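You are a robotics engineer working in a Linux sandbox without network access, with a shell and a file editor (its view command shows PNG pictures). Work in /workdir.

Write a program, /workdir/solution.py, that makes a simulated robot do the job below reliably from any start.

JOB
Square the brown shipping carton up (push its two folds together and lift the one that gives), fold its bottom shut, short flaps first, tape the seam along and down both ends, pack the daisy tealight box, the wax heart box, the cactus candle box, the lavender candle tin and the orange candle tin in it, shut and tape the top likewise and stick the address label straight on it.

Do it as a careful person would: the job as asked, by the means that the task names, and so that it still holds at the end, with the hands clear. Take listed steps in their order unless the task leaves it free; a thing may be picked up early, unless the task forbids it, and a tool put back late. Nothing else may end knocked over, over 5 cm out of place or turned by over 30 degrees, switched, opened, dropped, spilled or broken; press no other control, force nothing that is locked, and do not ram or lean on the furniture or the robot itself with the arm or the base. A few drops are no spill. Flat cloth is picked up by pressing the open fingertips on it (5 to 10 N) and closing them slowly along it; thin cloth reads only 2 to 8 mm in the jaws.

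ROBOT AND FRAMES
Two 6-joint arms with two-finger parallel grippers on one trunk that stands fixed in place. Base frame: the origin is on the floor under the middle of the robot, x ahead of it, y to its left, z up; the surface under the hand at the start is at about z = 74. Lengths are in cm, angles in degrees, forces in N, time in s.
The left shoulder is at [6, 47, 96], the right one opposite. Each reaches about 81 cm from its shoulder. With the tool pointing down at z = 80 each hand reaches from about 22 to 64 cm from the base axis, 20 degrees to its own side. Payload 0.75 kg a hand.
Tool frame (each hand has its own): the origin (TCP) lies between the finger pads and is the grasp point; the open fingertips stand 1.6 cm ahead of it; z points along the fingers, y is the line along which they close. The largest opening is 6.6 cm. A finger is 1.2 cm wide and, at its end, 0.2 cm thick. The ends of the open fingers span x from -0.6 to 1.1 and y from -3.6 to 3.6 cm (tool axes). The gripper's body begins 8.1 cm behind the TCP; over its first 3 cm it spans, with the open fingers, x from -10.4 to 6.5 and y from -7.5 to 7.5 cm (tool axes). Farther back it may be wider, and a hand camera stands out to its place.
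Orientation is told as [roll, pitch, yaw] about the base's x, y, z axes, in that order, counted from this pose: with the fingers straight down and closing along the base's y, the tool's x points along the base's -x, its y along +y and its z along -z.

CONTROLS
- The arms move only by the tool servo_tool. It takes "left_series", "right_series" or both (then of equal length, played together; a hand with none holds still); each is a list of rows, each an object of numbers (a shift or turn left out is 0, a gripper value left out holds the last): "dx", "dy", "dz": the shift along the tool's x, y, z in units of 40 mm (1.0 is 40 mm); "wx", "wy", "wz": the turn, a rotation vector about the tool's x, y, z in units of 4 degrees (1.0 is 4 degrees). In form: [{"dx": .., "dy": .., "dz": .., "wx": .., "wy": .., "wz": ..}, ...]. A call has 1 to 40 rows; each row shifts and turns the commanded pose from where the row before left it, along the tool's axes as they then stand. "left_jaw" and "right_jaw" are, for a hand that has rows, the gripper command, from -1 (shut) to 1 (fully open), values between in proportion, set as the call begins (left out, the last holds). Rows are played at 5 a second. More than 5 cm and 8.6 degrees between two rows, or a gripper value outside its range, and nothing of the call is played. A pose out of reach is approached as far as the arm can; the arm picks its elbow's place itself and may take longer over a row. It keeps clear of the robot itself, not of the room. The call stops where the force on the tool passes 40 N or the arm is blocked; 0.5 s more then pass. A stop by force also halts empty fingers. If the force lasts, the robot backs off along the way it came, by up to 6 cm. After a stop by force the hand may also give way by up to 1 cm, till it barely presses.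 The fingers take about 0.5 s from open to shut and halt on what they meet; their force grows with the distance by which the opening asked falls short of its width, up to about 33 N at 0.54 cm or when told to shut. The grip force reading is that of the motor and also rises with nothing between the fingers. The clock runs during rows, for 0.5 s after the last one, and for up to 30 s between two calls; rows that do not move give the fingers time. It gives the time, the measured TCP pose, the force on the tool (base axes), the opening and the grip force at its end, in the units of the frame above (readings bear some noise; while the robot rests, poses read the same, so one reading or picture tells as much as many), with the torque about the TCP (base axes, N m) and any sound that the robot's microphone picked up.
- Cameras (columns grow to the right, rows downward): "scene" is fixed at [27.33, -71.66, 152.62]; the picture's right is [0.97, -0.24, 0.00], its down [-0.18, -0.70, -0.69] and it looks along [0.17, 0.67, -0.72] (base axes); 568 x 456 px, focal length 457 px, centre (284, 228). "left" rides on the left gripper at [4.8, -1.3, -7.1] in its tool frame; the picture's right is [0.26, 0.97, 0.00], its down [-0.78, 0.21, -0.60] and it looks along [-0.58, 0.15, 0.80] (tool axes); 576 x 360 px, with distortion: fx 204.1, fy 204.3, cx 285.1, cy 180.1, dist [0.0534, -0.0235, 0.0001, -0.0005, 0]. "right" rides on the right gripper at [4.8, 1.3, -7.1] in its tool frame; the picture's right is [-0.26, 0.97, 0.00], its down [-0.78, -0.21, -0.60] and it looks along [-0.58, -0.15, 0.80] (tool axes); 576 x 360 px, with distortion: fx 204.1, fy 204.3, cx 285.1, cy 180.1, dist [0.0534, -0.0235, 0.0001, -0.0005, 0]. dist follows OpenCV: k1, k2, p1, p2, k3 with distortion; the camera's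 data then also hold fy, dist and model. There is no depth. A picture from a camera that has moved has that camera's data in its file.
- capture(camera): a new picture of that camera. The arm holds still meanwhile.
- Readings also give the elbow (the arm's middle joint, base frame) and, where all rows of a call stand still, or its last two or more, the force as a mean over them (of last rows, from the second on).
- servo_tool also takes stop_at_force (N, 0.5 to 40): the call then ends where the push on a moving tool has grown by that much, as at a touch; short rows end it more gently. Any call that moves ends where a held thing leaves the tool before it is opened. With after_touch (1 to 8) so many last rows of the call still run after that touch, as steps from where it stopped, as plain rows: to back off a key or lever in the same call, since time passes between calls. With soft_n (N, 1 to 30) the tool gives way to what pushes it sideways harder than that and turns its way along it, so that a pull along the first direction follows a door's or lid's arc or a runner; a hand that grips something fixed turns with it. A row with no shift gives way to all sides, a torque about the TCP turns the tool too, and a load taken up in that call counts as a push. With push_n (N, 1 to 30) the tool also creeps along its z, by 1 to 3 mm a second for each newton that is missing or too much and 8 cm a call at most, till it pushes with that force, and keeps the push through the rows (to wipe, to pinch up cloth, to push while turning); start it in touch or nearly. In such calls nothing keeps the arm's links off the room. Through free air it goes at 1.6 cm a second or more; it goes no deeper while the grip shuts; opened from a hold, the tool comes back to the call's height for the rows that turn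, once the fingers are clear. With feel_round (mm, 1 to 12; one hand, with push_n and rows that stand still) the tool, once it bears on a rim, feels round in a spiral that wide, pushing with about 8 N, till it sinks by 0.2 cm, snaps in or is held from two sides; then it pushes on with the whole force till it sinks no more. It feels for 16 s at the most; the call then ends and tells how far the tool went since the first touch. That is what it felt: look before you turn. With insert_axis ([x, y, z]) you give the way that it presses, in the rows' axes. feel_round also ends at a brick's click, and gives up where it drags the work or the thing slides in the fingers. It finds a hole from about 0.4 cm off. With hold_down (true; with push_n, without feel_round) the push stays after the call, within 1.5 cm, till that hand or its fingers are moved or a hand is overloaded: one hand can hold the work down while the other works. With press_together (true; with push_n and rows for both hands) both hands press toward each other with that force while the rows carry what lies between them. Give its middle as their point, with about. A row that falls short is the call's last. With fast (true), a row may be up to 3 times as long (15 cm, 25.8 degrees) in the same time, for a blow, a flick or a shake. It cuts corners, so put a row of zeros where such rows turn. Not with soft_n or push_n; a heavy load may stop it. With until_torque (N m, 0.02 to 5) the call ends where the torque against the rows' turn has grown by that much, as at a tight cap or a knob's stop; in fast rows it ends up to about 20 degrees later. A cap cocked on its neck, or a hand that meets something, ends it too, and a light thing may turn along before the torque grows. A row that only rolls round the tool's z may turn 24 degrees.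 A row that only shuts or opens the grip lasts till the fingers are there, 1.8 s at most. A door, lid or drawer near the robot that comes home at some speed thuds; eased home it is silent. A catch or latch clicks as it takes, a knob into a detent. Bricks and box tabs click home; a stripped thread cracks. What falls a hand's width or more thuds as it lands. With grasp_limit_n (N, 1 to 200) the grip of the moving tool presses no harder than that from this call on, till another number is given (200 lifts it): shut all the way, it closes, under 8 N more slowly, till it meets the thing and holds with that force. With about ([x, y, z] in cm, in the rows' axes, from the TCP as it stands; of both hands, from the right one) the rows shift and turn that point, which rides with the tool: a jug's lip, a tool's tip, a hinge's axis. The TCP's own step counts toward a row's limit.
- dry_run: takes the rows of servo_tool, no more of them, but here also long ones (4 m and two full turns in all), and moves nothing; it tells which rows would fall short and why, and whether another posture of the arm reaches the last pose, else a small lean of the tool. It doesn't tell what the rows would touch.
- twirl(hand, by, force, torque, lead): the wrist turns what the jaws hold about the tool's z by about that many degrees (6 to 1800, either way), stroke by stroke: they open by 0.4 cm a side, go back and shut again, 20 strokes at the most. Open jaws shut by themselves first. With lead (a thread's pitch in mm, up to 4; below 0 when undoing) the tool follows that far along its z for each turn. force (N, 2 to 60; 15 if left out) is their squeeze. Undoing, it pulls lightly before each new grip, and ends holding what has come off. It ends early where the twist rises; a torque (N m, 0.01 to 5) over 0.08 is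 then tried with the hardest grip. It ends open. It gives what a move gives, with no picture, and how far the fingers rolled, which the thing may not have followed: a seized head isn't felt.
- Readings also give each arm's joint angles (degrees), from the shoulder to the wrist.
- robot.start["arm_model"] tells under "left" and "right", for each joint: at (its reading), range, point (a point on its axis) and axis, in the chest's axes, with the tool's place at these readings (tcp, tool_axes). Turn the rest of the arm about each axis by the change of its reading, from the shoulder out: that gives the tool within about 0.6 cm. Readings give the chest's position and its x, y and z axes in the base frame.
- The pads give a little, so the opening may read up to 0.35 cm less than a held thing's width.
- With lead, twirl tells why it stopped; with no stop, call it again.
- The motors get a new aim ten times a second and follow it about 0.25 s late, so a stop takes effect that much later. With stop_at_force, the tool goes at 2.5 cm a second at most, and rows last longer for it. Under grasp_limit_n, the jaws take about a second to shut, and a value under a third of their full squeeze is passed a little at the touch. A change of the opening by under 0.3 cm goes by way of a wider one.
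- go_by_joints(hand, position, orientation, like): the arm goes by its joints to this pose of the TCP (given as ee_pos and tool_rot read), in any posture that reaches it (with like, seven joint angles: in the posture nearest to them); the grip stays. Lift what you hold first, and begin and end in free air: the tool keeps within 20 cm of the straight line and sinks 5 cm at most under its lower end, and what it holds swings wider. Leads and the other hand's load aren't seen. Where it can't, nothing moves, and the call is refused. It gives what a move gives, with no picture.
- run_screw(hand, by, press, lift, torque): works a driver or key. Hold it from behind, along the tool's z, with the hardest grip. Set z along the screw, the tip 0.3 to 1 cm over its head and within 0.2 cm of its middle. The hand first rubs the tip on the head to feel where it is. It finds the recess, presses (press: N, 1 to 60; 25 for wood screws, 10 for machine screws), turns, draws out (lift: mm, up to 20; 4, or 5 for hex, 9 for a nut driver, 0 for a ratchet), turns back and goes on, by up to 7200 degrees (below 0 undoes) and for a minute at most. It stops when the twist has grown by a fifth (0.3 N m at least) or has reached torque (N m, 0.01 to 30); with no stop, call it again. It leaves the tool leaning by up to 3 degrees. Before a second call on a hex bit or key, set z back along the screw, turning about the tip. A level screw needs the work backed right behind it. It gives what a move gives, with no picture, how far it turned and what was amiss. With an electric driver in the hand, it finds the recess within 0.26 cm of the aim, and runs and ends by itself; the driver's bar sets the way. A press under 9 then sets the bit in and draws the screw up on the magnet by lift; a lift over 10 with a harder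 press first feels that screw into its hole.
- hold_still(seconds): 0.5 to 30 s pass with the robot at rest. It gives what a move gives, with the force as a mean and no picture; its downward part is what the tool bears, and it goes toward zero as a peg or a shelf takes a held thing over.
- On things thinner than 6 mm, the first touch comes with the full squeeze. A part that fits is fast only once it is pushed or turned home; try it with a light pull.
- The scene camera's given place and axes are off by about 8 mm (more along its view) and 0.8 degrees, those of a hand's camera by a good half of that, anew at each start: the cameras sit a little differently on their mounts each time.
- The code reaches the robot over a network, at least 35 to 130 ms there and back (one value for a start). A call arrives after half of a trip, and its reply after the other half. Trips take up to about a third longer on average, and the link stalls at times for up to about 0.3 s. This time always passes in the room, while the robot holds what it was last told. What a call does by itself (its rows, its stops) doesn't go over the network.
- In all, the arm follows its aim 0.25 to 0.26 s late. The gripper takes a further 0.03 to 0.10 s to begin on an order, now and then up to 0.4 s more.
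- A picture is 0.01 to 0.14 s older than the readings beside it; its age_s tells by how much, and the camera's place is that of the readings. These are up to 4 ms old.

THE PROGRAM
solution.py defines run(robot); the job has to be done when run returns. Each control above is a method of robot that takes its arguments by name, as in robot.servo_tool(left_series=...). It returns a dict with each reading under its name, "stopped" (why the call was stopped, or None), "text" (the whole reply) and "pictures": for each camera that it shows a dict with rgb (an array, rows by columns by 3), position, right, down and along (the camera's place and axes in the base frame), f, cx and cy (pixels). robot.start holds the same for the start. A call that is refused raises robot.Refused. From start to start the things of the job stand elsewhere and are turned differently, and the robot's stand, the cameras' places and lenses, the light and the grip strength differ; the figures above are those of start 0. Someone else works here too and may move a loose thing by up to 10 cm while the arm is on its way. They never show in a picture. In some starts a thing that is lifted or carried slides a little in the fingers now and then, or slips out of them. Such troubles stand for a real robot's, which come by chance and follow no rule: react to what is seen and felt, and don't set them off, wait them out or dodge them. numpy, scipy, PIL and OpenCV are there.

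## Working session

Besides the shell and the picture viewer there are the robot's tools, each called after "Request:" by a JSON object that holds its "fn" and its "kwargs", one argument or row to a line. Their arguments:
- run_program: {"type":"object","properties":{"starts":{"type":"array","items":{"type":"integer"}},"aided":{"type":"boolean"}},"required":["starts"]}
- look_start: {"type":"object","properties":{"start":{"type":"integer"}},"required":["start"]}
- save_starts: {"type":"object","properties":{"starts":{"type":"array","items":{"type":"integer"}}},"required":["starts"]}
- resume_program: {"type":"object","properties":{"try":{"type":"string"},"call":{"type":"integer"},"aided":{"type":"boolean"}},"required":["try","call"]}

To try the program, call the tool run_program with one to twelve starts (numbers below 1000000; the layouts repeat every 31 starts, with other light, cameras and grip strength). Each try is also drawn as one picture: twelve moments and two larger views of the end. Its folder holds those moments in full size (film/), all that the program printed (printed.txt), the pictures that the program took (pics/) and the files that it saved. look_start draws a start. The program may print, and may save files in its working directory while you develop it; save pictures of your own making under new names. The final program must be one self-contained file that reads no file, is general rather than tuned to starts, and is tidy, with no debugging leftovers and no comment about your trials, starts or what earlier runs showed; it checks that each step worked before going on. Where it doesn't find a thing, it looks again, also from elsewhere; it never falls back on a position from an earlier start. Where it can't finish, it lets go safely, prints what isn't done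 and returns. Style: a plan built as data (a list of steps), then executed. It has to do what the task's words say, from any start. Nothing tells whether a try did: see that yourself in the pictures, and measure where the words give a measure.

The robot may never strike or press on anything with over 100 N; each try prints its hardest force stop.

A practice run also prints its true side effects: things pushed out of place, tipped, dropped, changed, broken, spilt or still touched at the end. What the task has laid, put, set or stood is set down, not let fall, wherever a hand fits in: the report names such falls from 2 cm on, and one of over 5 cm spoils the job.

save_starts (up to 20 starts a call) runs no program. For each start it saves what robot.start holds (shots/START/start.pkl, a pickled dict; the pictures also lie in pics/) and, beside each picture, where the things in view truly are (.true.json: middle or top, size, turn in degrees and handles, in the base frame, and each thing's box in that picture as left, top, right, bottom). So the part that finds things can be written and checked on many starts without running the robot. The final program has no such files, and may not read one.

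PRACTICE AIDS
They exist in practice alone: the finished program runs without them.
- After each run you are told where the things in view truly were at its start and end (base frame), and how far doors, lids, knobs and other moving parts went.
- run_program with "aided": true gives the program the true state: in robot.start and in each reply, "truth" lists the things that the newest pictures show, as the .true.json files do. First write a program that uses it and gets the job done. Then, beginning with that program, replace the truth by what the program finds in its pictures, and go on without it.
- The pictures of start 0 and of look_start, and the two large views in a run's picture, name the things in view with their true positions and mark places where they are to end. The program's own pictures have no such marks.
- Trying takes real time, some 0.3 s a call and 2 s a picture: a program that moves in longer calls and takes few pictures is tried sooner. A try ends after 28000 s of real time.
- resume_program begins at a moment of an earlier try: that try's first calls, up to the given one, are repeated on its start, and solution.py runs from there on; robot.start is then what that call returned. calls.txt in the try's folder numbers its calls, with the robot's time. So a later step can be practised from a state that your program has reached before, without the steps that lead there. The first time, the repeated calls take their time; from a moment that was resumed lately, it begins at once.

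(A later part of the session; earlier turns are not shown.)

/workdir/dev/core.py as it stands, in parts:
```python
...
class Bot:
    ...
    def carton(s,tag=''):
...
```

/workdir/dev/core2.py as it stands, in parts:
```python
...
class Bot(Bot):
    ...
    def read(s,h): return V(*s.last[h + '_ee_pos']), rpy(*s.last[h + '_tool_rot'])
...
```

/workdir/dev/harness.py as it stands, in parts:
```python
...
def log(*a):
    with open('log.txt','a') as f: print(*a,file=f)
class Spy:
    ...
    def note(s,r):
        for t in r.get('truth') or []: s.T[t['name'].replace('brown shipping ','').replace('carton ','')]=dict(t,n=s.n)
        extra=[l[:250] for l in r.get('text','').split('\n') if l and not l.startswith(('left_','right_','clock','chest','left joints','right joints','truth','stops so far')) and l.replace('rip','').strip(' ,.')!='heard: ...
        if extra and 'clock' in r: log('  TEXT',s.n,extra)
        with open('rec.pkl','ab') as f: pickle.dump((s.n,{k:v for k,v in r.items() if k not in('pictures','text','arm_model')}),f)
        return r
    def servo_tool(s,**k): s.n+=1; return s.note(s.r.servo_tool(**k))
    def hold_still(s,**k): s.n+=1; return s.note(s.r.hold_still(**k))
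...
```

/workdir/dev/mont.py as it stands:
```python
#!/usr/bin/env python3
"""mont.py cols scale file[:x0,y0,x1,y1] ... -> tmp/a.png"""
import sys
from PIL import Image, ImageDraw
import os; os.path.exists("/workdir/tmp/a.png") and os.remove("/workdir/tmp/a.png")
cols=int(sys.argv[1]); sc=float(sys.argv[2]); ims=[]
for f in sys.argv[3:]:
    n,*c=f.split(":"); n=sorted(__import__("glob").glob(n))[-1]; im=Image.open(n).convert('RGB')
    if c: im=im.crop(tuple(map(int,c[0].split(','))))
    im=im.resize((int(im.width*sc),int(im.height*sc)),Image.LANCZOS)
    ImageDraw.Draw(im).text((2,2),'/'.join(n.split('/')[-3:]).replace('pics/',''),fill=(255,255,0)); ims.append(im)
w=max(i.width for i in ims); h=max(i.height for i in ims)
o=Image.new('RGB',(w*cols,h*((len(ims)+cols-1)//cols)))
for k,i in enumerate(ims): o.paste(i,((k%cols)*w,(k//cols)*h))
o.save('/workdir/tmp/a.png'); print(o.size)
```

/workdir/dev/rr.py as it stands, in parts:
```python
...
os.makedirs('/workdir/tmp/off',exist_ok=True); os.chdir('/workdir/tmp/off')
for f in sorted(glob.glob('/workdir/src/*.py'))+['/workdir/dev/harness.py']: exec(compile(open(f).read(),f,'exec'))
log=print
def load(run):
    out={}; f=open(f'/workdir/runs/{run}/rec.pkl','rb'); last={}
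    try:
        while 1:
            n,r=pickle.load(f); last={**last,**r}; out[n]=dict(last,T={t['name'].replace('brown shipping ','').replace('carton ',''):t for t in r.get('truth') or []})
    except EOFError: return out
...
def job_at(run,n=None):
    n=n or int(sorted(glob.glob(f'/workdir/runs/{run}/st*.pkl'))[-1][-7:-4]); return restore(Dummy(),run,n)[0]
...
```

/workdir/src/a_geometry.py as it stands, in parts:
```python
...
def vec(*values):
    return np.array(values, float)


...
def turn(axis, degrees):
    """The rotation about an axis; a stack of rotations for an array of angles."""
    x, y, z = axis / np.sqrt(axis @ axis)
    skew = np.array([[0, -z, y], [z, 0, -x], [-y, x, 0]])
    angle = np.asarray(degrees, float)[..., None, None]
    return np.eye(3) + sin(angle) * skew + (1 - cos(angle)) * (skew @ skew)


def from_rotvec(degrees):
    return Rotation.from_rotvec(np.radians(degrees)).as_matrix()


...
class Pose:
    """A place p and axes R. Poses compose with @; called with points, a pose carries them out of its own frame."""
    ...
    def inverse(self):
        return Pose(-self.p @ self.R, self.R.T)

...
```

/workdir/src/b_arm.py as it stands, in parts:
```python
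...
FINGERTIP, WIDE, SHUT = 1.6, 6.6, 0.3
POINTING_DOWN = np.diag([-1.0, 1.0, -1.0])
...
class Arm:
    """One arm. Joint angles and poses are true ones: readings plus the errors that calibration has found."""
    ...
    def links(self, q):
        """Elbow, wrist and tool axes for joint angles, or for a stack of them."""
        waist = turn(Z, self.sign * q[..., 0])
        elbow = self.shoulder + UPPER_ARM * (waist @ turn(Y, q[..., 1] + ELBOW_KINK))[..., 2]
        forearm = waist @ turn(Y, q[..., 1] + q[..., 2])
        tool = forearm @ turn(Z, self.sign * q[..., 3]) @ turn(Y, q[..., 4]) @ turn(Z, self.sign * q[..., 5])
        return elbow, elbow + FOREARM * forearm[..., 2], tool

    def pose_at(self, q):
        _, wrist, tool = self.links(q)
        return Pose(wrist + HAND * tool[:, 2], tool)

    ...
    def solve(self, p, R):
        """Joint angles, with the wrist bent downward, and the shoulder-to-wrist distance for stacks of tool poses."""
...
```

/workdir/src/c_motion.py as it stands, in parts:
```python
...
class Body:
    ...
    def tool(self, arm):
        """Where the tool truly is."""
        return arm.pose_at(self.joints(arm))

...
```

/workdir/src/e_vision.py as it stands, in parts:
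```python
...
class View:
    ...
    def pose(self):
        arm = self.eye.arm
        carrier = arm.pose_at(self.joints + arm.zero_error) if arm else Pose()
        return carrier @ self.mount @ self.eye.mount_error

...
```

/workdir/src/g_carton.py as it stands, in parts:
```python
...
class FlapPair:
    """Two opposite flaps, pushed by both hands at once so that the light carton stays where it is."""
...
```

Request:
{"fn": "run_program", "kwargs": {
  "starts": [0,11],
  "aided": true
}}

```text
start 0: the program ran to its end; ended at 254 s after 110 calls; force stops 1, the hardest at 40 N; side effects: parcel back bottom is still touched; parcel front bottom is still touched; picture: runs/050_start0/film.png
truly, at the start (base frame, cm): brown shipping carton middle [44.3, -13.3, 74.2], turned -73.0 degrees; daisy tealight box middle [44.3, 22.4, 75.2], turned -118.0 degrees; brown shipping carton inside top [40.0, -14.6, 82.8], turned -73.0 degrees; wax heart box middle [33.8, 15.2, 75.3], turned 15.0 degrees; cactus candle box middle [48.7, 12.1, 76.0], turned 119.0 degrees; lavender candle tin middle [31.0, 5.6, 75.9], turned 174.0 degrees; orange candle tin middle [59.4, 23.6, 75.9], turned -81.0 degrees; address label middle [58.9, 12.2, 81.5], turned -92.0 degrees; brown shipping carton left bottom flap middle [34.6, -12.6, 74.9], turned to 0.0 degrees (shut 90.0, open 0.0); brown shipping carton front bottom flap middle [35.3, -16.1, 74.2], turned to 0.0 degrees (shut 90.0, open 0.0); brown shipping carton left wall middle [43.2, -10.0, 74.9], turned to 2.0 degrees (shut 90.0, open 0.0); label feeder middle [61.5, 12.1, 77.7], turned -92.0 degrees; brown shipping carton left top flap middle [51.8, -7.3, 74.9], turned to 0.0 degrees (shut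 90.0, open 0.0); brown shipping carton front top flap middle [53.2, -10.5, 74.2], turned to 0.0 degrees (shut 90.0, open 0.0); brown shipping carton back bottom flap middle [40.4, -32.3, 75.2], turned to 0.0 degrees (shut 90.0, open 0.0); brown shipping carton back wall middle [49.3, -29.5, 75.2], turned to 178.0 degrees (shut 90.0, open 0.0)
truly, at the end (base frame, cm): brown shipping carton middle [36.6, -18.5, 87.6], turned -48.0 degrees; daisy tealight box middle [44.3, 22.4, 75.2], turned -118.0 degrees; wax heart box middle [33.8, 15.2, 75.3], turned 15.0 degrees; lavender candle tin middle [31.0, 5.6, 75.9], turned 174.0 degrees; orange candle tin middle [59.4, 23.6, 75.9], turned -81.0 degrees; address label middle [58.9, 12.2, 81.5], turned -92.0 degrees; brown shipping carton back bottom flap middle [49.2, -7.0, 97.0], turned to 4.3 degrees (shut 90.0, open 0.0); brown shipping carton front bottom flap middle [37.0, -18.1, 97.0], turned to 7.0 degrees (shut 90.0, open 0.0); brown shipping carton left bottom flap middle [37.6, -6.4, 94.1], turned to 66.0 degrees (shut 90.0, open 0.0); brown shipping carton back wall middle [49.5, -6.8, 87.6], turned to 89.5 degrees (shut 90.0, open 0.0); brown shipping carton right bottom flap middle [48.3, -18.6, 93.4], turned to 75.6 degrees (shut 90.0, open 0.0); brown shipping carton left wall middle [34.9, -3.5, 87.6], turned to 90.5 degrees (shut 90.0, open 0.0); brown shipping carton back top flap middle [49.1, -7.1, 78.3], turned to 6.0 degrees (shut 90.0, open 0.0); brown shipping carton right wall middle [51.1, -21.7, 87.6], turned to 90.5 degrees (shut 90.0, open 0.0); brown shipping carton front top flap middle [36.5, -18.5, 78.3], turned to -1.3 degrees (shut 90.0, open 0.0); brown shipping carton right top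 flap middle [51.1, -21.7, 78.6], turned to 0.1 degrees (shut 90.0, open 0.0)
truly, parts that move: brown shipping carton left bottom flap turns from 90 (shut) to 0 (open) degrees: 0 at the start, 0 to 109.1 on the way, 66 at the end; brown shipping carton front bottom flap turns from 90 (shut) to 0 (open) degrees: 0 at the start, 0 to 7.3 on the way, 7 at the end; brown shipping carton left wall turns from 90 (shut) to 0 (open) degrees: 2 at the start, 2 to 135 on the way, 90.5 at the end; brown shipping carton left top flap turns from 90 (shut) to 0 (open) degrees: 0 at the start, 0 to 0 on the way, 0 at the end; brown shipping carton front top flap turns from 90 (shut) to 0 (open) degrees: 0 at the start, -6.3 to 0.3 on the way, -1.3 at the end; brown shipping carton back bottom flap turns from 90 (shut) to 0 (open) degrees: 0 at the start, 0 to 5.6 on the way, 4.3 at the end; brown shipping carton back wall turns from 90 (shut) to 0 (open) degrees: 178 at the start, 45 to 178 on the way, 89.5 at the end; brown shipping carton right bottom flap turns from 90 (shut) to 0 (open) degrees: -0 at the start, -0 to 126.4 on the way, 75.6 at the end
Could not fold the bottom's long flaps: a move ended early: stopped in row 2 (right hand): the force on the tool passed its limit at 40 N (the readings are from after the stop); the commanded pose is now the measured one.

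start 11: the program ran to its end; ended at 142 s after 59 calls; force stops 1, the hardest at 40 N; side effects: none; picture: runs/050_start11/film.png
truly, at the start (base frame, cm): brown shipping carton middle [41.7, -11.5, 74.2], turned -84.0 degrees; daisy tealight box middle [42.2, 21.9, 75.2], turned -75.0 degrees; brown shipping carton inside top [37.3, -11.9, 82.8], turned -84.0 degrees; wax heart box middle [33.7, 25.1, 75.3], turned -82.0 degrees; cactus candle box middle [31.8, 11.5, 76.0], turned -38.0 degrees; lavender candle tin middle [46.2, 9.4, 75.9], turned -85.0 degrees; orange candle tin middle [59.5, 24.9, 75.9], turned 122.0 degrees; address label middle [57.1, 12.1, 81.5], turned -80.0 degrees; brown shipping carton left bottom flap middle [32.4, -8.9, 74.9], turned to 0.0 degrees (shut 90.0, open 0.0); brown shipping carton front bottom flap middle [32.4, -12.4, 74.2], turned to 0.0 degrees (shut 90.0, open 0.0); brown shipping carton left wall middle [41.4, -8.0, 74.9], turned to 2.0 degrees (shut 90.0, open 0.0); brown shipping carton back bottom flap middle [34.0, -29.3, 75.2], turned to 0.0 degrees (shut 90.0, open 0.0); brown shipping carton left top flap middle [50.3, -7.1, 74.9], turned to 0.0 degrees (shut 90.0, open 0.0); label feeder middle [59.7, 12.6, 77.7], turned -80.0 degrees; brown shipping carton front top flap middle [51.1, -10.6, 74.2], turned to 0.0 degrees (shut 90.0, open 0.0); brown shipping carton back wall middle [43.4, -28.4, 75.2], turned to 178.0 degrees (shut 90.0, open 0.0)
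truly, at the end (base frame, cm): brown shipping carton middle [42.9, -8.2, 75.7], turned -85.0 degrees; daisy tealight box middle [42.2, 21.9, 75.2], turned -75.0 degrees; brown shipping carton inside top [38.3, -7.5, 84.3], turned -85.0 degrees; wax heart box middle [33.7, 25.1, 75.3], turned -82.0 degrees; cactus candle box middle [31.8, 11.5, 76.0], turned -38.0 degrees; lavender candle tin middle [38.5, 6.1, 75.9], turned -85.0 degrees; orange candle tin middle [59.5, 24.9, 75.9], turned 122.0 degrees; address label middle [57.1, 12.1, 81.5], turned -80.0 degrees; brown shipping carton left wall middle [42.5, -4.6, 76.0], turned to 2.0 degrees (shut 90.0, open 0.0); brown shipping carton left top flap middle [51.5, -3.8, 76.0], turned to 0.0 degrees (shut 90.0, open 0.0); brown shipping carton left bottom flap middle [33.6, -5.5, 76.0], turned to 0.0 degrees (shut 90.0, open 0.0); brown shipping carton front top flap middle [52.2, -7.3, 75.7], turned to 0.1 degrees (shut 90.0, open 0.0); brown shipping carton front bottom flap middle [33.5, -9.1, 75.7], turned to 0.0 degrees (shut 90.0, open 0.0); brown shipping carton back wall middle [44.5, -24.8, 78.9], turned to 178.0 degrees (shut 90.0, open 0.0); brown shipping carton back top flap middle [53.8, -23.9, 78.9], turned to 0.0 degrees (shut 90.0, open 0.0); brown shipping carton back bottom flap middle [35.1, -25.7, 78.9], turned to 0.0 degrees (shut 90.0, open 0.0)
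truly, parts that move: brown shipping carton left bottom flap turns from 90 (shut) to 0 (open) degrees: 0 at the start, 0 to 0 on the way, 0 at the end; brown shipping carton front bottom flap turns from 90 (shut) to 0 (open) degrees: 0 at the start, 0 to 0 on the way, 0 at the end; brown shipping carton left wall turns from 90 (shut) to 0 (open) degrees: 2 at the start, 2 to 2 on the way, 2 at the end; brown shipping carton back bottom flap turns from 90 (shut) to 0 (open) degrees: 0 at the start, 0 to 0 on the way, 0 at the end; brown shipping carton left top flap turns from 90 (shut) to 0 (open) degrees: 0 at the start, 0 to 0 on the way, 0 at the end; brown shipping carton front top flap turns from 90 (shut) to 0 (open) degrees: 0 at the start, 0 to 0.1 on the way, 0.1 at the end; brown shipping carton back wall turns from 90 (shut) to 0 (open) degrees: 178 at the start, 178 to 178 on the way, 178 at the end; brown shipping carton back top flap turns from 90 (shut) to 0 (open) degrees: 0 at the start, 0 to 0 on the way, 0 at the end
Could not square the carton up: a move ended early: stopped in row 20 (right hand): the force on the tool passed its limit at 40 N (the readings are from after the stop); the commanded pose is now the measured one.
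```

```bash
cd /workdir && cat > dev/lg <<'EOF'
#!/bin/bash
# dev/lg [runprefix] [from-step] : logs of a run
cd /workdir; p=${1:-$(basename $(dev/last) | cut -c1-3)}
for d in runs/$p*; do echo "#### $d"; sed -n "/next ${2:-0}:/,\$p" $d/log.txt > /tmp/lg.txt; [ -s /tmp/lg.txt ] || cp $d/log.txt /tmp/lg.txt; sed 's/  */ /g; s/\[ /[/g; s/ \]/]/g; s/-0\([], ]\)/0\1/g; s/\.\([] ]\)/\1/g; s/ tape g \[.*//; s/ label  *\[.*//' /tmp/lg.txt | cut -c1-${W:-200} | tail -${N:-200}; done
EOF
dev/lg 050 2
```

```text
#### runs/050_start0
== mark 43 t=101.0 cpu=5 next 2: square the carton up
 carton 0 [46.86 -21.32 74.65] 107.4 88.0 [-0 1 1 2] [0.04 0.03 0.14 0] 0.99
 ease left 0.73
 ease right 1.26
 carton 0 [46.82 -21.38 74.7] 107.4 88.0 [-0 0 -0 0] [0.06 0.04 0.21 0] 0.99
#56 popped d=[-0 0.1 0] dyaw=1 tilt 0 lW 40 B:0,0,?,0 T:0,?,0,? lag [-0.2 -0.2 -0] [0.3 0.6 1]
#60 over d=[-4.2 -0.2 7.6] dyaw=1 tilt 39 lW 135 rW 135 B:0,0,0,0 T:0,0,?,0 lag [0.5 0.3 0.6] [0.5 -1 0]
 carton 0 [45.04 -14.4 82.85] 107.0 0.6 [1 0 1 -0] [0.06 0.04 0.22 0.23] 0.95
 state d=[-0.2 0.1 0] dyaw=0 tilt 0 lW 89 rW 89 B:0,0,0,0 T:0,0,?,0 lavend [0.1 -0.5 0] -0
== mark 67 t=162.6 cpu=7 next 3: stand the carton bottom up
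 carry [40 -15] [1.1, 0.8, 0.6, 1.5, 0.3] 1.5
 carton 0 [45.07 -14.37 82.91] 107.2 1.0 [2 0 -0 1] [0.07 0.05 0.31 0.31] 0.97
#74 held d=[-0.2 0.1 0] dyaw=0 tilt 0 lW 90 rW 90 B:0,0,?,0 T:0,0,?,0 lag [0.1 0.1 0] [0.1 0.1 0.2]
#76 down d=[-0.1 0.3 0.2] dyaw=-1 tilt 90 lW 91 rW 91 B:0,0,0,0 T:0,0,?,0 lag [0.1 0 -0] [0 -0.1 0.1]
 carton 0 [39.88 -15.2 87.55] 130.4 -1.7 [-1 0 1 -1] [0.04 0.07 0.35 0.36] 0.87
 state d=[0.3 0 0] dyaw=0 tilt 90 lW 90 rW 90 B:0,0,0,0 T:0,?,?,? lavend [0.1 -0.5 0] -0
== mark 83 t=197.5 cpu=10 next 4: fold the bottom's short flaps
 carton 0 [39.91 -15.2 87.55] 130.3 -1.6 [-2 -3 0 -2] [0.06 0.06 0.25 0.48] 0.91
#91 short over d=[-0.1 0 0] dyaw=1 tilt 90 lW 91 rW 91 B:109,126,0,0 T:0,0,-1,2 lag [0.3 -0.4 1.9] [-0.1 0.4 0.5]
 carton 0 [40.02 -15.2 87.55] 131.4 0.0 [82 81 0 -1] [0.05 0.05 0.2 0] 0.83
 state d=[-0.2 0.2 0] dyaw=0 tilt 90 lW 90 rW 90 B:65,76,0,0 T:0,?,?,? lavend [0.1 -0.5 0] -0
== mark 98 t=229.7 cpu=11 next 5: fold the bottom's long flaps
 carton 0 [39.8 -15.24 87.55] 131.5 0.0 [82 81 1 -1] [0.04 0.04 0.25 0] 0.9
#105 long 16 d=[-0 -0.9 0] dyaw=1 tilt 90 lW 90 rW 90 B:65,76,6,6 T:?,?,-1,4 lag [1.9 1.3 0.9] [-0.3 -0.1 -0.2]
#106 long 24 d=[-0.1 -1.7 0] dyaw=0 tilt 90 lW 90 rW 90 B:65,76,6,6 T:?,?,-3,8 lag [3.4 2.2 1.2] [-0.5 -0.3 0]
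#107 long 32 d=[-0.1 -2.4 0] dyaw=0 tilt 91 lW 90 rW 90 B:66,76,6,6 T:?,?,-6,14 lag [5 3.3 1.3] [-0.5 -0.3 0.5]
#108 long 40 d=[-0.1 -3.2 0] dyaw=0 tilt 91 lW 90 rW 90 B:66,76,7,5 T:?,?,-6,18 lag [6.5 4.5 1.2] [-0.4 -0.3 1]
 TEXT 109 ['stopped in row 2 (right hand): the force on the tool passed its limit at 40 N (the readings are from after the stop); the commanded pose is now the measured one']
#110 !!TROUBLE a move ended early: stopped in row 2 (right hand): the force on the tool passed its limit at 40 N (the readings are from after the stop); the commanded pose is now the measured one ['fo
wall 179 cpu 12
#### runs/050_start11
== mark 44 t=111.1 cpu=5 next 2: square the carton up
 carton 0 [43.48 -20.1 74.72] 95.6 88.0 [0 -1 1 -0] [0.04 0.03 0.14 0] 0.99
 ease left -0.87
 ease right 1.5
 carton 0 [43.48 -20.11 74.71] 95.6 88.0 [0 -0 0 0] [0.08 0.05 0.22 0] 0.99
#57 popped d=[2.7 1.1 2.8] dyaw=1 tilt 14 lW 2 B:0,?,0,0 T:0,?,0,0 lag [-0.4 -1.3 1.6] [0.2 0 0.4]
 TEXT 58 ['stopped in row 20 (right hand): the force on the tool passed its limit at 40 N (the readings are from after the stop); the commanded pose is now the measured one']
#59 !!TROUBLE a move ended early: stopped in row 20 (right hand): the force on the tool passed its limit at 40 N (the readings are from after the stop); the commanded pose is now the measured one ['sq
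wall 99 cpu 6
```

```bash
cd /workdir && cat > tmp/t.py <<'EOF'
exec(open('/workdir/dev/rr.py').read())
R=load('050_start11'); j=job_at('050_start11')
for n in range(44,59):
    j.body.reading=R[n]; print(n,R[n]['clock'],R[n]['T'].get('lavender candle tin',{}).get('centre'),j.body.tool(j.left).p.round(),j.body.tool(j.right).p.round())
R=load('050_start0'); j=job_at('050_start0',83)
for n in range(88,92):
    j.body.reading=R[n]
    for a in j.body.arms:
        t=j.carton.pose.inverse()@j.body.tool(a); print(n,a.name,t(.4,0,1.6),'z',t.R[:,2],'x',t.R[:,0],R[n][a.name+'_force'])
p=FlapPair(j,{j.left:(0,WIDE),j.right:(1,WIDE)},[(0, 7), (45, 6.5), (90, 5.5), (135, 4)]); print(p.ease)
EOF
python3 tmp/t.py; python3 dev/mont.py 2 1.2 runs/050_start0/c091_s.png runs/050_start0/c09[0-9]_l.png
```

```text
44 111.1 [38.6, 6.0, 75.9] [50. 19. 95.] [ 36. -48. 111.]
45 114.3 [38.6, 6.0, 75.9] [40. -3. 97.] [ 36. -48. 111.]
46 117.1 [38.6, 6.0, 75.9] [40. -3. 97.] [ 34. -24.  99.]
47 117.1 [38.6, 6.0, 75.9] [40. -3. 97.] [ 34. -24.  99.]
48 117.1 [38.6, 6.0, 75.9] [40. -3. 97.] [ 34. -24.  99.]
49 117.1 [38.6, 6.0, 75.9] [40. -3. 97.] [ 34. -24.  99.]
50 120.4 [38.6, 6.0, 75.9] [41.  2. 80.] [ 34. -24.  99.]
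51 124.1 [38.6, 6.0, 75.9] [41.  2. 80.] [ 45. -42.  81.]
52 124.1 [38.6, 6.0, 75.9] [41.  2. 80.] [ 45. -42.  81.]
53 124.1 [38.6, 6.0, 75.9] [41.  2. 80.] [ 45. -42.  81.]
54 124.1 [38.6, 6.0, 75.9] [41.  2. 80.] [ 45. -42.  81.]
55 127.2 [38.6, 6.0, 75.9] [42.  1. 77.] [ 46. -43.  76.]
56 132.8 [38.5, 6.0, 75.9] [41. -0. 77.] [ 46. -40.  79.]
57 137.1 [38.5, 6.0, 75.9] [41. -0. 77.] [ 45. -38.  85.]
58 141.7 [38.5, 6.0, 75.9] [43.  1. 78.] [ 46. -35.  91.]
88 left [15.53  0.23 11.77] z [-0.5  -0.01 -0.86] x [ 0.86  0.02 -0.5 ] [3.5, -6.6, -0.8]
88 right [-15.37  -0.28  11.27] z [ 0.5   0.02 -0.87] x [-0.87 -0.02 -0.5 ] [-13.2, -1.8, -3.2]
89 left [ 8.39 -0.09  4.15] z [-0.6  -0.01 -0.8 ] x [ 0.8   0.02 -0.6 ] [5.8, -11.6, 4.4]
89 right [-8.41 -0.05  2.86] z [ 0.58  0.02 -0.81] x [-0.81 -0.03 -0.58] [-11.8, -0.7, 3.4]
90 left [ 8.39 -0.1   4.21] z [-0.6  -0.01 -0.8 ] x [ 0.8   0.02 -0.6 ] [4.4, -9.3, 2.7]
90 right [-8.51 -0.07  2.82] z [ 0.58  0.01 -0.81] x [-0.81 -0.03 -0.58] [-9.9, -0.3, 3.1]
91 left [ 8.39 -0.1   4.21] z [-0.6  -0.01 -0.8 ] x [ 0.8   0.02 -0.6 ] [4.4, -9.3, 2.7]
91 right [-8.51 -0.07  2.82] z [ 0.58  0.01 -0.81] x [-0.81 -0.03 -0.58] [-9.9, -0.3, 3.1]
1.1064637161173432
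(1382, 547)
```

View /workdir/tmp/a.png

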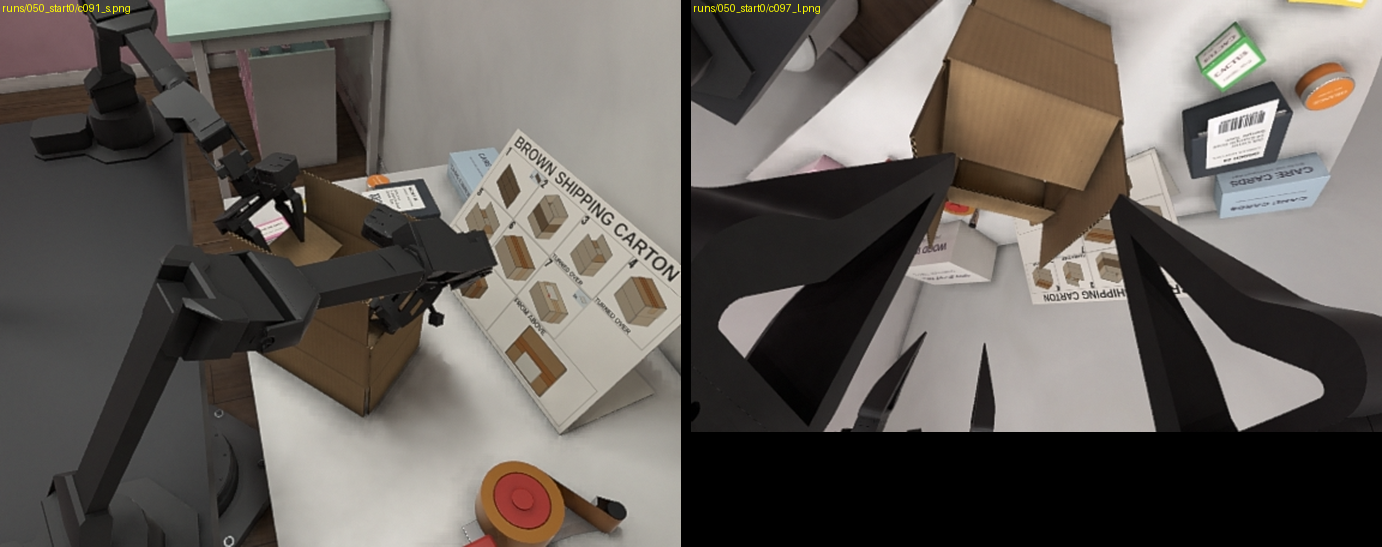

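```bash
cd /workdir && python3 - <<'EOF'
s=open('dev/harness.py').read()
s=s.replace("def servo_tool(s,**k): s.n+=1; return s.note(s.r.servo_tool(**k))","def servo_tool(s,**k): s.n+=1; return s.note(dict(s.r.servo_tool(**k),sent=(s.n,k)))")
open('dev/harness.py','w').write(s)
EOF
dev/b STOP_ON_TROUBLE=1 UNTIL=2; python3 - <<'EOF'
import pickle
for s in (0,5,9,13,26,30):
    st=pickle.load(open(f'/workdir/shots/{s}/start.pkl','rb')); print(s,st['left_ee_pos'],st['left_tool_rot'],st['right_ee_pos'],st['right_tool_rot'],st['chest position'])
EOF
```

```text
0 [39.31, 14.23, 97.39] [0.5, 0.6, 0.0] [33.2, -12.28, 99.69] [-0.6, 0.4, 0.1] [0.01, 0.01, 96.02]
5 [39.75, 20.82, 101.74] [0.5, 0.5, 0.0] [33.44, -11.44, 101.99] [-0.5, 0.5, 0.2] [-0.0, -0.01, 96.0]
9 [37.0, 66.01, 102.83] [-1.0, 1.8, 0.0] [35.77, -21.76, 104.94] [-0.5, 0.4, 0.0] [-0.0, 0.01, 96.0]
13 [31.39, 72.89, 100.11] [-1.5, 1.6, 0.1] [37.6, -18.28, 98.46] [-0.5, 0.5, 0.1] [-0.0, 0.0, 96.0]
26 [33.05, 71.29, 104.62] [-1.4, 1.6, 0.1] [33.39, -11.84, 105.35] [-0.5, 0.4, 0.2] [0.01, -0.0, 96.01]
30 [32.89, 71.61, 105.32] [-1.4, 1.6, -0.1] [31.5, -16.13, 108.37] [-0.4, 0.3, 0.1] [-0.0, -0.02, 96.0]
```

Request:
{"fn": "run_program", "kwargs": {
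  "starts": [5,9,13,22],
  "aided": true
}}

```text
start 5: the program ran to its end; ended at 113 s after 46 calls; force stops 0; side effects: none; picture: runs/051_start5/film.png
truly, at the start (base frame, cm): brown shipping carton middle [49.1, -11.4, 74.2], turned -95.0 degrees; daisy tealight box middle [51.1, 17.7, 75.2], turned 110.0 degrees; brown shipping carton inside top [44.7, -11.0, 82.8], turned -95.0 degrees; wax heart box middle [39.2, 19.6, 75.3], turned 85.0 degrees; cactus candle box middle [40.7, 11.1, 76.0], turned 176.0 degrees; lavender candle tin middle [32.8, -4.4, 75.9], turned -4.0 degrees; orange candle tin middle [68.5, 21.3, 75.9], turned 46.0 degrees; address label middle [62.6, 7.5, 81.5], turned -72.0 degrees; brown shipping carton left bottom flap middle [40.5, -7.1, 74.9], turned to 0.0 degrees (shut 90.0, open 0.0); brown shipping carton front bottom flap middle [39.8, -10.5, 74.2], turned to 0.0 degrees (shut 90.0, open 0.0); brown shipping carton back bottom flap middle [38.1, -27.5, 75.2], turned to 0.0 degrees (shut 90.0, open 0.0); brown shipping carton left wall middle [49.4, -7.9, 74.9], turned to 2.0 degrees (shut 90.0, open 0.0); brown shipping carton right bottom flap middle [38.2, -31.0, 74.5], turned to -0.0 degrees (shut 90.0, open 0.0); brown shipping carton back wall middle [47.5, -28.4, 75.2], turned to 178.0 degrees (shut 90.0, open 0.0); brown shipping carton right wall middle [47.1, -31.9, 74.5], turned to 2.0 degrees (shut 90.0, open 0.0); brown shipping carton left top flap middle [58.4, -8.8, 74.9], turned to 0.0 degrees (shut 90.0, open 0.0)
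truly, at the end (base frame, cm): brown shipping carton middle [49.1, -11.4, 74.2], turned -95.0 degrees; daisy tealight box middle [51.1, 17.7, 75.2], turned 110.0 degrees; brown shipping carton inside top [44.7, -11.0, 82.8], turned -95.0 degrees; wax heart box middle [39.2, 19.6, 75.3], turned 85.0 degrees; cactus candle box middle [40.7, 11.1, 76.0], turned 176.0 degrees; lavender candle tin middle [32.8, -4.4, 75.9], turned -4.0 degrees; orange candle tin middle [68.5, 21.3, 75.9], turned 46.0 degrees; address label middle [62.6, 7.5, 81.5], turned -72.0 degrees; label feeder middle [65.1, 8.3, 77.7], turned -72.0 degrees; brown shipping carton left wall middle [49.4, -7.9, 74.9], turned to 2.0 degrees (shut 90.0, open 0.0); brown shipping carton left top flap middle [58.4, -8.8, 74.9], turned to 0.0 degrees (shut 90.0, open 0.0); brown shipping carton left bottom flap middle [40.5, -7.1, 74.9], turned to 0.0 degrees (shut 90.0, open 0.0); brown shipping carton front top flap middle [58.4, -12.3, 74.2], turned to 0.0 degrees (shut 90.0, open 0.0); brown shipping carton front bottom flap middle [39.8, -10.5, 74.2], turned to 0.0 degrees (shut 90.0, open 0.0); red tape gun middle [50.4, -56.2, 76.9], turned 2.0 degrees; care cards box middle [87.8, 14.0, 77.0], turned -92.0 degrees
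truly, parts that move: brown shipping carton left bottom flap turns from 90 (shut) to 0 (open) degrees: 0 at the start, 0 to 0 on the way, 0 at the end; brown shipping carton front bottom flap turns from 90 (shut) to 0 (open) degrees: 0 at the start, 0 to 0 on the way, 0 at the end; brown shipping carton back bottom flap turns from 90 (shut) to 0 (open) degrees: 0 at the start, 0 to 0 on the way, 0 at the end; brown shipping carton left wall turns from 90 (shut) to 0 (open) degrees: 2 at the start, 2 to 2 on the way, 2 at the end; brown shipping carton right bottom flap turns from 90 (shut) to 0 (open) degrees: -0 at the start, -0 to -0 on the way, -0 at the end; brown shipping carton back wall turns from 90 (shut) to 0 (open) degrees: 178 at the start, 178 to 178 on the way, 178 at the end; brown shipping carton right wall turns from 90 (shut) to 0 (open) degrees: 2 at the start, 2 to 2 on the way, 2 at the end; brown shipping carton left top flap turns from 90 (shut) to 0 (open) degrees: 0 at the start, 0 to 0 on the way, 0 at the end

start 9: the program ran to its end; ended at 66 s after 26 calls; force stops 0; side effects: none; picture: runs/051_start9/film.png
truly, at the start (base frame, cm): daisy tealight box middle [39.7, 15.6, 75.2], turned 93.0 degrees; brown shipping carton inside top [37.5, -24.8, 82.8], turned -74.0 degrees; wax heart box middle [30.1, 13.8, 75.3], turned -80.0 degrees; cactus candle box middle [31.2, 2.4, 76.0], turned -76.0 degrees; lavender candle tin middle [45.0, 0.9, 75.9], turned -30.0 degrees; orange candle tin middle [56.1, 13.6, 75.9], turned -94.0 degrees; address label middle [56.6, 1.5, 81.5], turned -91.0 degrees; brown shipping carton left bottom flap middle [32.2, -22.8, 74.9], turned to 0.0 degrees (shut 90.0, open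 0.0); brown shipping carton left wall middle [40.8, -20.2, 74.9], turned to 2.0 degrees (shut 90.0, open 0.0); brown shipping carton front bottom flap middle [32.8, -26.2, 74.2], turned to 0.0 degrees (shut 90.0, open 0.0); brown shipping carton left top flap middle [49.4, -17.7, 74.9], turned to 0.0 degrees (shut 90.0, open 0.0); brown shipping carton front top flap middle [50.8, -20.9, 74.2], turned to 0.0 degrees (shut 90.0, open 0.0); brown shipping carton back bottom flap middle [37.6, -42.5, 75.2], turned to 0.0 degrees (shut 90.0, open 0.0); brown shipping carton back wall middle [46.6, -39.9, 75.2], turned to 178.0 degrees (shut 90.0, open 0.0); brown shipping carton right bottom flap middle [39.0, -45.8, 74.5], turned to -0.0 degrees (shut 90.0, open 0.0); brown shipping carton back top flap middle [55.6, -37.2, 75.2], turned to 0.0 degrees (shut 90.0, open 0.0)
truly, at the end (base frame, cm): brown shipping carton middle [41.8, -23.6, 74.2], turned -74.0 degrees; daisy tealight box middle [39.7, 15.6, 75.2], turned 93.0 degrees; brown shipping carton inside top [37.5, -24.8, 82.8], turned -74.0 degrees; wax heart box middle [30.1, 13.8, 75.3], turned -80.0 degrees; cactus candle box middle [31.2, 2.4, 76.0], turned -76.0 degrees; lavender candle tin middle [45.0, 0.9, 75.9], turned -30.0 degrees; orange candle tin middle [56.1, 13.6, 75.9], turned -94.0 degrees; address label middle [56.6, 1.5, 81.5], turned -91.0 degrees; brown shipping carton back bottom flap middle [37.6, -42.5, 75.2], turned to 0.0 degrees (shut 90.0, open 0.0); brown shipping carton right bottom flap middle [39.0, -45.8, 74.5], turned to -0.0 degrees (shut 90.0, open 0.0); brown shipping carton back wall middle [46.6, -39.9, 75.2], turned to 178.0 degrees (shut 90.0, open 0.0); brown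 shipping carton right wall middle [47.6, -43.3, 74.5], turned to 2.0 degrees (shut 90.0, open 0.0); brown shipping carton front bottom flap middle [32.8, -26.2, 74.2], turned to 0.0 degrees (shut 90.0, open 0.0); brown shipping carton left bottom flap middle [32.2, -22.8, 74.9], turned to 0.0 degrees (shut 90.0, open 0.0); brown shipping carton left wall middle [40.8, -20.2, 74.9], turned to 2.0 degrees (shut 90.0, open 0.0); brown shipping carton back top flap middle [55.6, -37.2, 75.2], turned to 0.0 degrees (shut 90.0, open 0.0)
truly, parts that move: brown shipping carton left bottom flap turns from 90 (shut) to 0 (open) degrees: 0 at the start, 0 to 0 on the way, 0 at the end; brown shipping carton left wall turns from 90 (shut) to 0 (open) degrees: 2 at the start, 2 to 2 on the way, 2 at the end; brown shipping carton front bottom flap turns from 90 (shut) to 0 (open) degrees: 0 at the start, 0 to 0 on the way, 0 at the end; brown shipping carton left top flap turns from 90 (shut) to 0 (open) degrees: 0 at the start, 0 to 0 on the way, 0 at the end; brown shipping carton front top flap turns from 90 (shut) to 0 (open) degrees: 0 at the start, 0 to 0 on the way, 0 at the end; brown shipping carton back bottom flap turns from 90 (shut) to 0 (open) degrees: 0 at the start, 0 to 0 on the way, 0 at the end; brown shipping carton back wall turns from 90 (shut) to 0 (open) degrees: 178 at the start, 178 to 178 on the way, 178 at the end; brown shipping carton right bottom flap turns from 90 (shut) to 0 (open) degrees: -0 at the start, -0 to -0 on the way, -0 at the end
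Could not calibrate the arms on the flat carton: a move ended early: out of reach.

start 13: the program ran to its end; ended at 99 s after 43 calls; force stops 0; side effects: none; picture: runs/051_start13/film.png
truly, at the start (base frame, cm): brown shipping carton middle [49.4, -13.3, 74.2], turned -97.0 degrees; daisy tealight box middle [48.8, 23.9, 75.2], turned 166.0 degrees; brown shipping carton inside top [45.0, -12.7, 82.8], turned -97.0 degrees; wax heart box middle [30.3, 23.1, 75.3], turned -76.0 degrees; cactus candle box middle [40.4, 5.3, 76.0], turned 30.0 degrees; lavender candle tin middle [41.5, 14.6, 75.9], turned -127.0 degrees; orange candle tin middle [61.2, 24.4, 75.9], turned -178.0 degrees; address label middle [55.6, 11.6, 81.5], turned -120.0 degrees; brown shipping carton front bottom flap middle [40.1, -12.1, 74.2], turned to 0.0 degrees (shut 90.0, open 0.0); brown shipping carton back bottom flap middle [37.9, -29.0, 75.2], turned to 0.0 degrees (shut 90.0, open 0.0); brown shipping carton left bottom flap middle [41.0, -8.7, 74.9], turned to 0.0 degrees (shut 90.0, open 0.0); brown shipping carton back wall middle [47.2, -30.2, 75.2], turned to 178.0 degrees (shut 90.0, open 0.0); brown shipping carton left wall middle [49.9, -9.8, 74.9], turned to 2.0 degrees (shut 90.0, open 0.0); brown shipping carton front top flap middle [58.7, -14.5, 74.2], turned to 0.0 degrees (shut 90.0, open 0.0); brown shipping carton left top flap middle [58.8, -11.0, 74.9], turned to 0.0 degrees (shut 90.0, open 0.0); brown shipping carton back top flap middle [56.5, -31.4, 75.2], turned to 0.0 degrees (shut 90.0, open 0.0)
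truly, at the end (base frame, cm): brown shipping carton middle [49.4, -13.3, 74.2], turned -97.0 degrees; daisy tealight box middle [48.8, 23.9, 75.2], turned 166.0 degrees; wax heart box middle [30.3, 23.1, 75.3], turned -76.0 degrees; cactus candle box middle [40.4, 5.3, 76.0], turned 30.0 degrees; lavender candle tin middle [41.5, 14.6, 75.9], turned -127.0 degrees; orange candle tin middle [61.2, 24.4, 75.9], turned -178.0 degrees; address label middle [55.6, 11.6, 81.5], turned -120.0 degrees; label feeder middle [57.8, 10.3, 77.7], turned -120.0 degrees; brown shipping carton left bottom flap middle [41.0, -8.7, 74.9], turned to 0.0 degrees (shut 90.0, open 0.0); brown shipping carton left wall middle [49.9, -9.8, 74.9], turned to 2.0 degrees (shut 90.0, open 0.0); brown shipping carton front bottom flap middle [40.1, -12.1, 74.2], turned to 0.0 degrees (shut 90.0, open 0.0); brown shipping carton left top flap middle [58.8, -11.0, 74.9], turned to 0.0 degrees (shut 90.0, open 0.0); brown shipping carton front top flap middle [58.7, -14.5, 74.2], turned to 0.0 degrees (shut 90.0, open 0.0); red tape gun middle [53.6, -51.5, 76.9], turned 7.0 degrees; brown shipping carton back bottom flap middle [37.9, -29.0, 75.2], turned to 0.0 degrees (shut 90.0, open 0.0); brown shipping carton right wall middle [46.8, -33.7, 74.5], turned to 2.0 degrees (shut 90.0, open 0.0)
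truly, parts that move: brown shipping carton front bottom flap turns from 90 (shut) to 0 (open) degrees: 0 at the start, 0 to 0 on the way, 0 at the end; brown shipping carton back bottom flap turns from 90 (shut) to 0 (open) degrees: 0 at the start, 0 to 0 on the way, 0 at the end; brown shipping carton left bottom flap turns from 90 (shut) to 0 (open) degrees: 0 at the start, 0 to 0 on the way, 0 at the end; brown shipping carton back wall turns from 90 (shut) to 0 (open) degrees: 178 at the start, 178 to 178 on the way, 178 at the end; brown shipping carton left wall turns from 90 (shut) to 0 (open) degrees: 2 at the start, 2 to 2 on the way, 2 at the end; brown shipping carton front top flap turns from 90 (shut) to 0 (open) degrees: 0 at the start, 0 to 0 on the way, 0 at the end; brown shipping carton left top flap turns from 90 (shut) to 0 (open) degrees: 0 at the start, 0 to 0 on the way, 0 at the end; brown shipping carton back top flap turns from 90 (shut) to 0 (open) degrees: 0 at the start, 0 to 0 on the way, 0 at the end

start 22: the program ran to its end; ended at 102 s after 44 calls; force stops 0; side effects: none; picture: runs/051_start22/film.png
truly, at the start (base frame, cm): brown shipping carton middle [42.4, -0.6, 74.2], turned -91.0 degrees; daisy tealight box middle [42.6, 29.7, 75.2], turned -119.0 degrees; brown shipping carton inside top [37.9, -0.5, 82.8], turned -91.0 degrees; wax heart box middle [32.7, 27.5, 75.3], turned 169.0 degrees; cactus candle box middle [35.4, 17.6, 76.0], turned 12.0 degrees; lavender candle tin middle [44.1, 18.1, 75.9], turned 27.0 degrees; orange candle tin middle [60.9, 29.1, 75.9], turned 97.0 degrees; address label middle [57.5, 16.8, 81.5], turned -94.0 degrees; brown shipping carton front bottom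 flap middle [33.0, -0.4, 74.2], turned to 0.0 degrees (shut 90.0, open 0.0); brown shipping carton left bottom flap middle [33.5, 3.1, 74.9], turned to 0.0 degrees (shut 90.0, open 0.0); brown shipping carton left wall middle [42.5, 2.9, 74.9], turned to 2.0 degrees (shut 90.0, open 0.0); brown shipping carton back bottom flap middle [32.7, -17.4, 75.2], turned to 0.0 degrees (shut 90.0, open 0.0); brown shipping carton back wall middle [42.1, -17.6, 75.2], turned to 178.0 degrees (shut 90.0, open 0.0); brown shipping carton left top flap middle [51.5, 2.8, 74.9], turned to 0.0 degrees (shut 90.0, open 0.0); brown shipping carton front top flap middle [51.8, -0.8, 74.2], turned to 0.0 degrees (shut 90.0, open 0.0); brown shipping carton back top flap middle [51.5, -17.8, 75.2], turned to 0.0 degrees (shut 90.0, open 0.0)
truly, at the end (base frame, cm): brown shipping carton middle [42.4, -0.6, 74.2], turned -91.0 degrees; daisy tealight box middle [42.6, 29.7, 75.2], turned -119.0 degrees; brown shipping carton inside top [37.9, -0.5, 82.8], turned -91.0 degrees; wax heart box middle [32.7, 27.5, 75.3], turned 169.0 degrees; cactus candle box middle [35.4, 17.6, 76.0], turned 12.0 degrees; lavender candle tin middle [44.1, 18.1, 75.9], turned 27.0 degrees; orange candle tin middle [60.9, 29.1, 75.9], turned 97.0 degrees; address label middle [57.5, 16.8, 81.5], turned -94.0 degrees; label feeder middle [60.1, 16.6, 77.7], turned -94.0 degrees; brown shipping carton left top flap middle [51.5, 2.8, 74.9], turned to 0.0 degrees (shut 90.0, open 0.0); brown shipping carton left wall middle [42.5, 2.9, 74.9], turned to 2.0 degrees (shut 90.0, open 0.0); brown shipping carton front top flap middle [51.8, -0.8, 74.2], turned to 0.0 degrees (shut 90.0, open 0.0); care cards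 box middle [82.8, 24.0, 77.0], turned -92.0 degrees; brown shipping carton left bottom flap middle [33.5, 3.1, 74.9], turned to 0.0 degrees (shut 90.0, open 0.0); red tape gun middle [49.1, -40.9, 76.9], turned 21.0 degrees; brown shipping carton front bottom flap middle [33.0, -0.4, 74.2], turned to 0.0 degrees (shut 90.0, open 0.0)
truly, parts that move: brown shipping carton front bottom flap turns from 90 (shut) to 0 (open) degrees: 0 at the start, 0 to 0 on the way, 0 at the end; brown shipping carton left bottom flap turns from 90 (shut) to 0 (open) degrees: 0 at the start, 0 to 0 on the way, 0 at the end; brown shipping carton left wall turns from 90 (shut) to 0 (open) degrees: 2 at the start, 2 to 2 on the way, 2 at the end; brown shipping carton back bottom flap turns from 90 (shut) to 0 (open) degrees: 0 at the start, 0 to 0 on the way, 0 at the end; brown shipping carton back wall turns from 90 (shut) to 0 (open) degrees: 178 at the start, 178 to 178 on the way, 178 at the end; brown shipping carton left top flap turns from 90 (shut) to 0 (open) degrees: 0 at the start, 0 to 0 on the way, 0 at the end; brown shipping carton front top flap turns from 90 (shut) to 0 (open) degrees: 0 at the start, 0 to 0 on the way, 0 at the end; brown shipping carton back top flap turns from 90 (shut) to 0 (open) degrees: 0 at the start, 0 to 0 on the way, 0 at the end
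```

```bash
cd /workdir && dev/lg | grep -v "find\|mark"; grep -h state runs/051*/log.txt | cut -c1-250
```

```text
#### runs/051_start13
 cal 0.95 24.25 [-1.3 -0.3 0.3 4.1 0.7 -0.3 0.3 0.3 0.1] [-0.8 -0.2 0.2 3 0.5 -0.3 0.1 -0.5 0.1]
 state d=[0.2 -0 0] dyaw=0 tilt 0 B:?,?,?,0 T:?,?,?,0
 state d=[0.2 -0 0] dyaw=0 tilt 0 lW 2 B:0,0,0,0 T:0,?,0,? wax he [1 1.6 0] -1
FINISHED
wall 59 cpu 4
#### runs/051_start22
 cal 0.98 24.25 [0 -0.2 0.1 1 1.4 2.1 0.3 0.5 0] [0.4 -0.1 0.5 -0.1 -1.1 -1.1 -0.4 0.1 0.3]
 state d=[-0.3 -0.4 0] dyaw=0 tilt 0 B:?,?,?,? T:?,?,?,?
 state d=[-0.3 -0.4 0] dyaw=0 tilt 0 lW 2 B:0,?,0,? T:0,?,0,?
FINISHED
wall 60 cpu 5
#### runs/051_start5
 cal 0.98 29.25 [0.6 0.1 -0.1 -1.6 -0.1 2.4 -0.4 0.3 -0] [0 0.1 0.2 -0.2 1.1 -0.1 0.2 0.3 0.3]
 state d=[-0.1 -0.4 0] dyaw=1 tilt 0 rW 2 B:?,0,?,0 T:?,0,?,0
 state d=[-0.1 -0.4 0] dyaw=1 tilt 0 lW 2 B:0,?,0,? T:0,?,0,?
FINISHED
wall 67 cpu 6
#### runs/051_start9
 TEXT 25 ["right hand out of reach, approached as far as the arm can: row 18 (row 18: the arm would meet the robot's body; short by 0.4 cm and 2.0 degrees)"]
#26 !!TROUBLE a move ended early: out of reach ['learn_arms', 'travel', 'play'] d=[-0.7 -0.6 0] dyaw=-1 tilt 0 lW 2 rW 2 B:0,0,0,0 T:?,?,?,0
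wall 37 cpu 2
   state d=[ 0.2 -0.   0. ] dyaw=0 tilt 0 B:?,?,?,0 T:?,?,?,0
   state d=[ 0.2 -0.   0. ] dyaw=0 tilt 0 lW 2 B:0,-0,0,0 T:0,?,0,? wax he [1.  1.6 0. ] -1
   state d=[-0.3 -0.4  0. ] dyaw=-0 tilt 0 B:?,?,?,? T:?,?,?,?
   state d=[-0.3 -0.4  0. ] dyaw=-0 tilt 0 lW 2 B:0,?,0,? T:0,?,0,? tape g [ 0.4 -0.3  0. ] -0 daisy  [ 0.5 -0.3  0. ] -1 wax he [ 0.4 -0.2  0. ] -0 cactus [ 0.4 -0.2  0. ] -1
   state d=[-0.1 -0.4  0. ] dyaw=1 tilt 0 rW 2 B:?,-0,?,0 T:?,-0,?,0
   state d=[-0.1 -0.4  0. ] dyaw=1 tilt 0 lW 2 B:0,?,0,? T:0,?,0,? tape g [ 0.8 -0.3  0. ] 0 lavend [ 0.4 -0.3  0. ] -0 orange [ 0.1 -0.5  0. ] -0
```

```bash
cd /workdir && cat > tmp/lag.py <<'EOF'
exec(open('/workdir/dev/rr.py').read())
import matplotlib; matplotlib.use('Agg'); import matplotlib.pyplot as plt
EOF
python3 -c "import matplotlib" 2>&1 | tail -1
cat > tmp/lag.py <<'EOF'
exec(open('/workdir/dev/rr.py').read())
def series(run,name):
    R=load(run); a=Arm(name); J=lambda n:np.delete(R[n][name+'_joint angles'],2)
    q=J(0); droop=q[[1,2,4]].sum()-180; C=Pose(a.pose_at(q-droop*vec(0,.78,.22,0,0,0)).p,POINTING_DOWN); out=[]; qc=a.solve(C.p,C.R)[0]
    for n in sorted(R):
        if R[n].get('sent',(-1,))[0]==n and name+'_series' in R[n]['sent'][1]:
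            path=[qc]
            for r in R[n]['sent'][1][name+'_series']:
                v=vec(*r.values())*4; C=C@Pose(v[:3],from_rotvec(v[3:])); path.append(a.solve(C.p,C.R)[0])
            qc=path[-1]; e,w,t=a.links(qc); wt=(0.079*(e-a.shoulder)+0.113*(w-a.shoulder)+.74*t[:,2])@turn(Z,a.sign*qc[0])[:,0]
            out.append((n,np.array(path),J(n),wt))
    return out
if __name__=='__main__':
  for run,name in(('051_start5','left'),('051_start22','right')):
    rub=np.zeros(6)
    for n,path,q,wt in series(run,name):
        for d in np.diff(path,axis=0): rub=np.clip(rub+d/vec(.1,1,.4,.25,.25,.25),-1,1)
        print(n,(path[-1]-q).round(2),rub.round(1),round(wt,1),'last',(path[-1]-path[-4]).round(0)[:3])
    print()
EOF
python3 tmp/lag.py | sed 's/  */ /g'; grep "wax" runs/051_start13/log.txt
```

```text
ModuleNotFoundError: No module named 'matplotlib'
2 [-0.02 -0.77 -0.1 -0.3 -0.15 0.1 ] [-1. -1. 1. -0. -1. -1.] 1.9 last [-8. -9. 7.]
4 [ 0.18 0.07 -0.62 0.07 -0.31 0.02] [ 1. 1. -1. -1. -1. -1.] 6.4 last [ 5. 4. -1.]
6 [ 0.16 -0.82 0.48 -0.26 -0.32 0.11] [ 1. 1. -1. -1. 1. -1.] 8.6 last [ 2. 4. -7.]
8 [-0.26 -2.09 0.21 0.43 -0.65 -0.5 ] [-1. -1. 1. -1. -1. -1.] 6.1 last [-1. -2. 6.]
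10 [-0.18 0.22 -1.09 0.39 0.56 0.5 ] [-1. 1. -1. 1. 1. 1.] 8.3 last [-3. 3. -2.]
   find wax heart box [29.3  21.47 75.3 ] 14.9 [0.13 0.14 3.  ] 1.0
   state d=[ 0.2 -0.   0. ] dyaw=0 tilt 0 lW 2 B:0,-0,0,0 T:0,?,0,? wax he [1.  1.6 0. ] -1Traceback (most recent call last):
  File "/workdir/tmp/lag.py", line 18, in <module>
    print(n,(path[-1]-q).round(2),rub.round(1),round(wt,1),'last',(path[-1]-path[-4]).round(0)[:3])
                                                                            ~~~~^^^^
IndexError: index -4 is out of bounds for axis 0 with size 3
```

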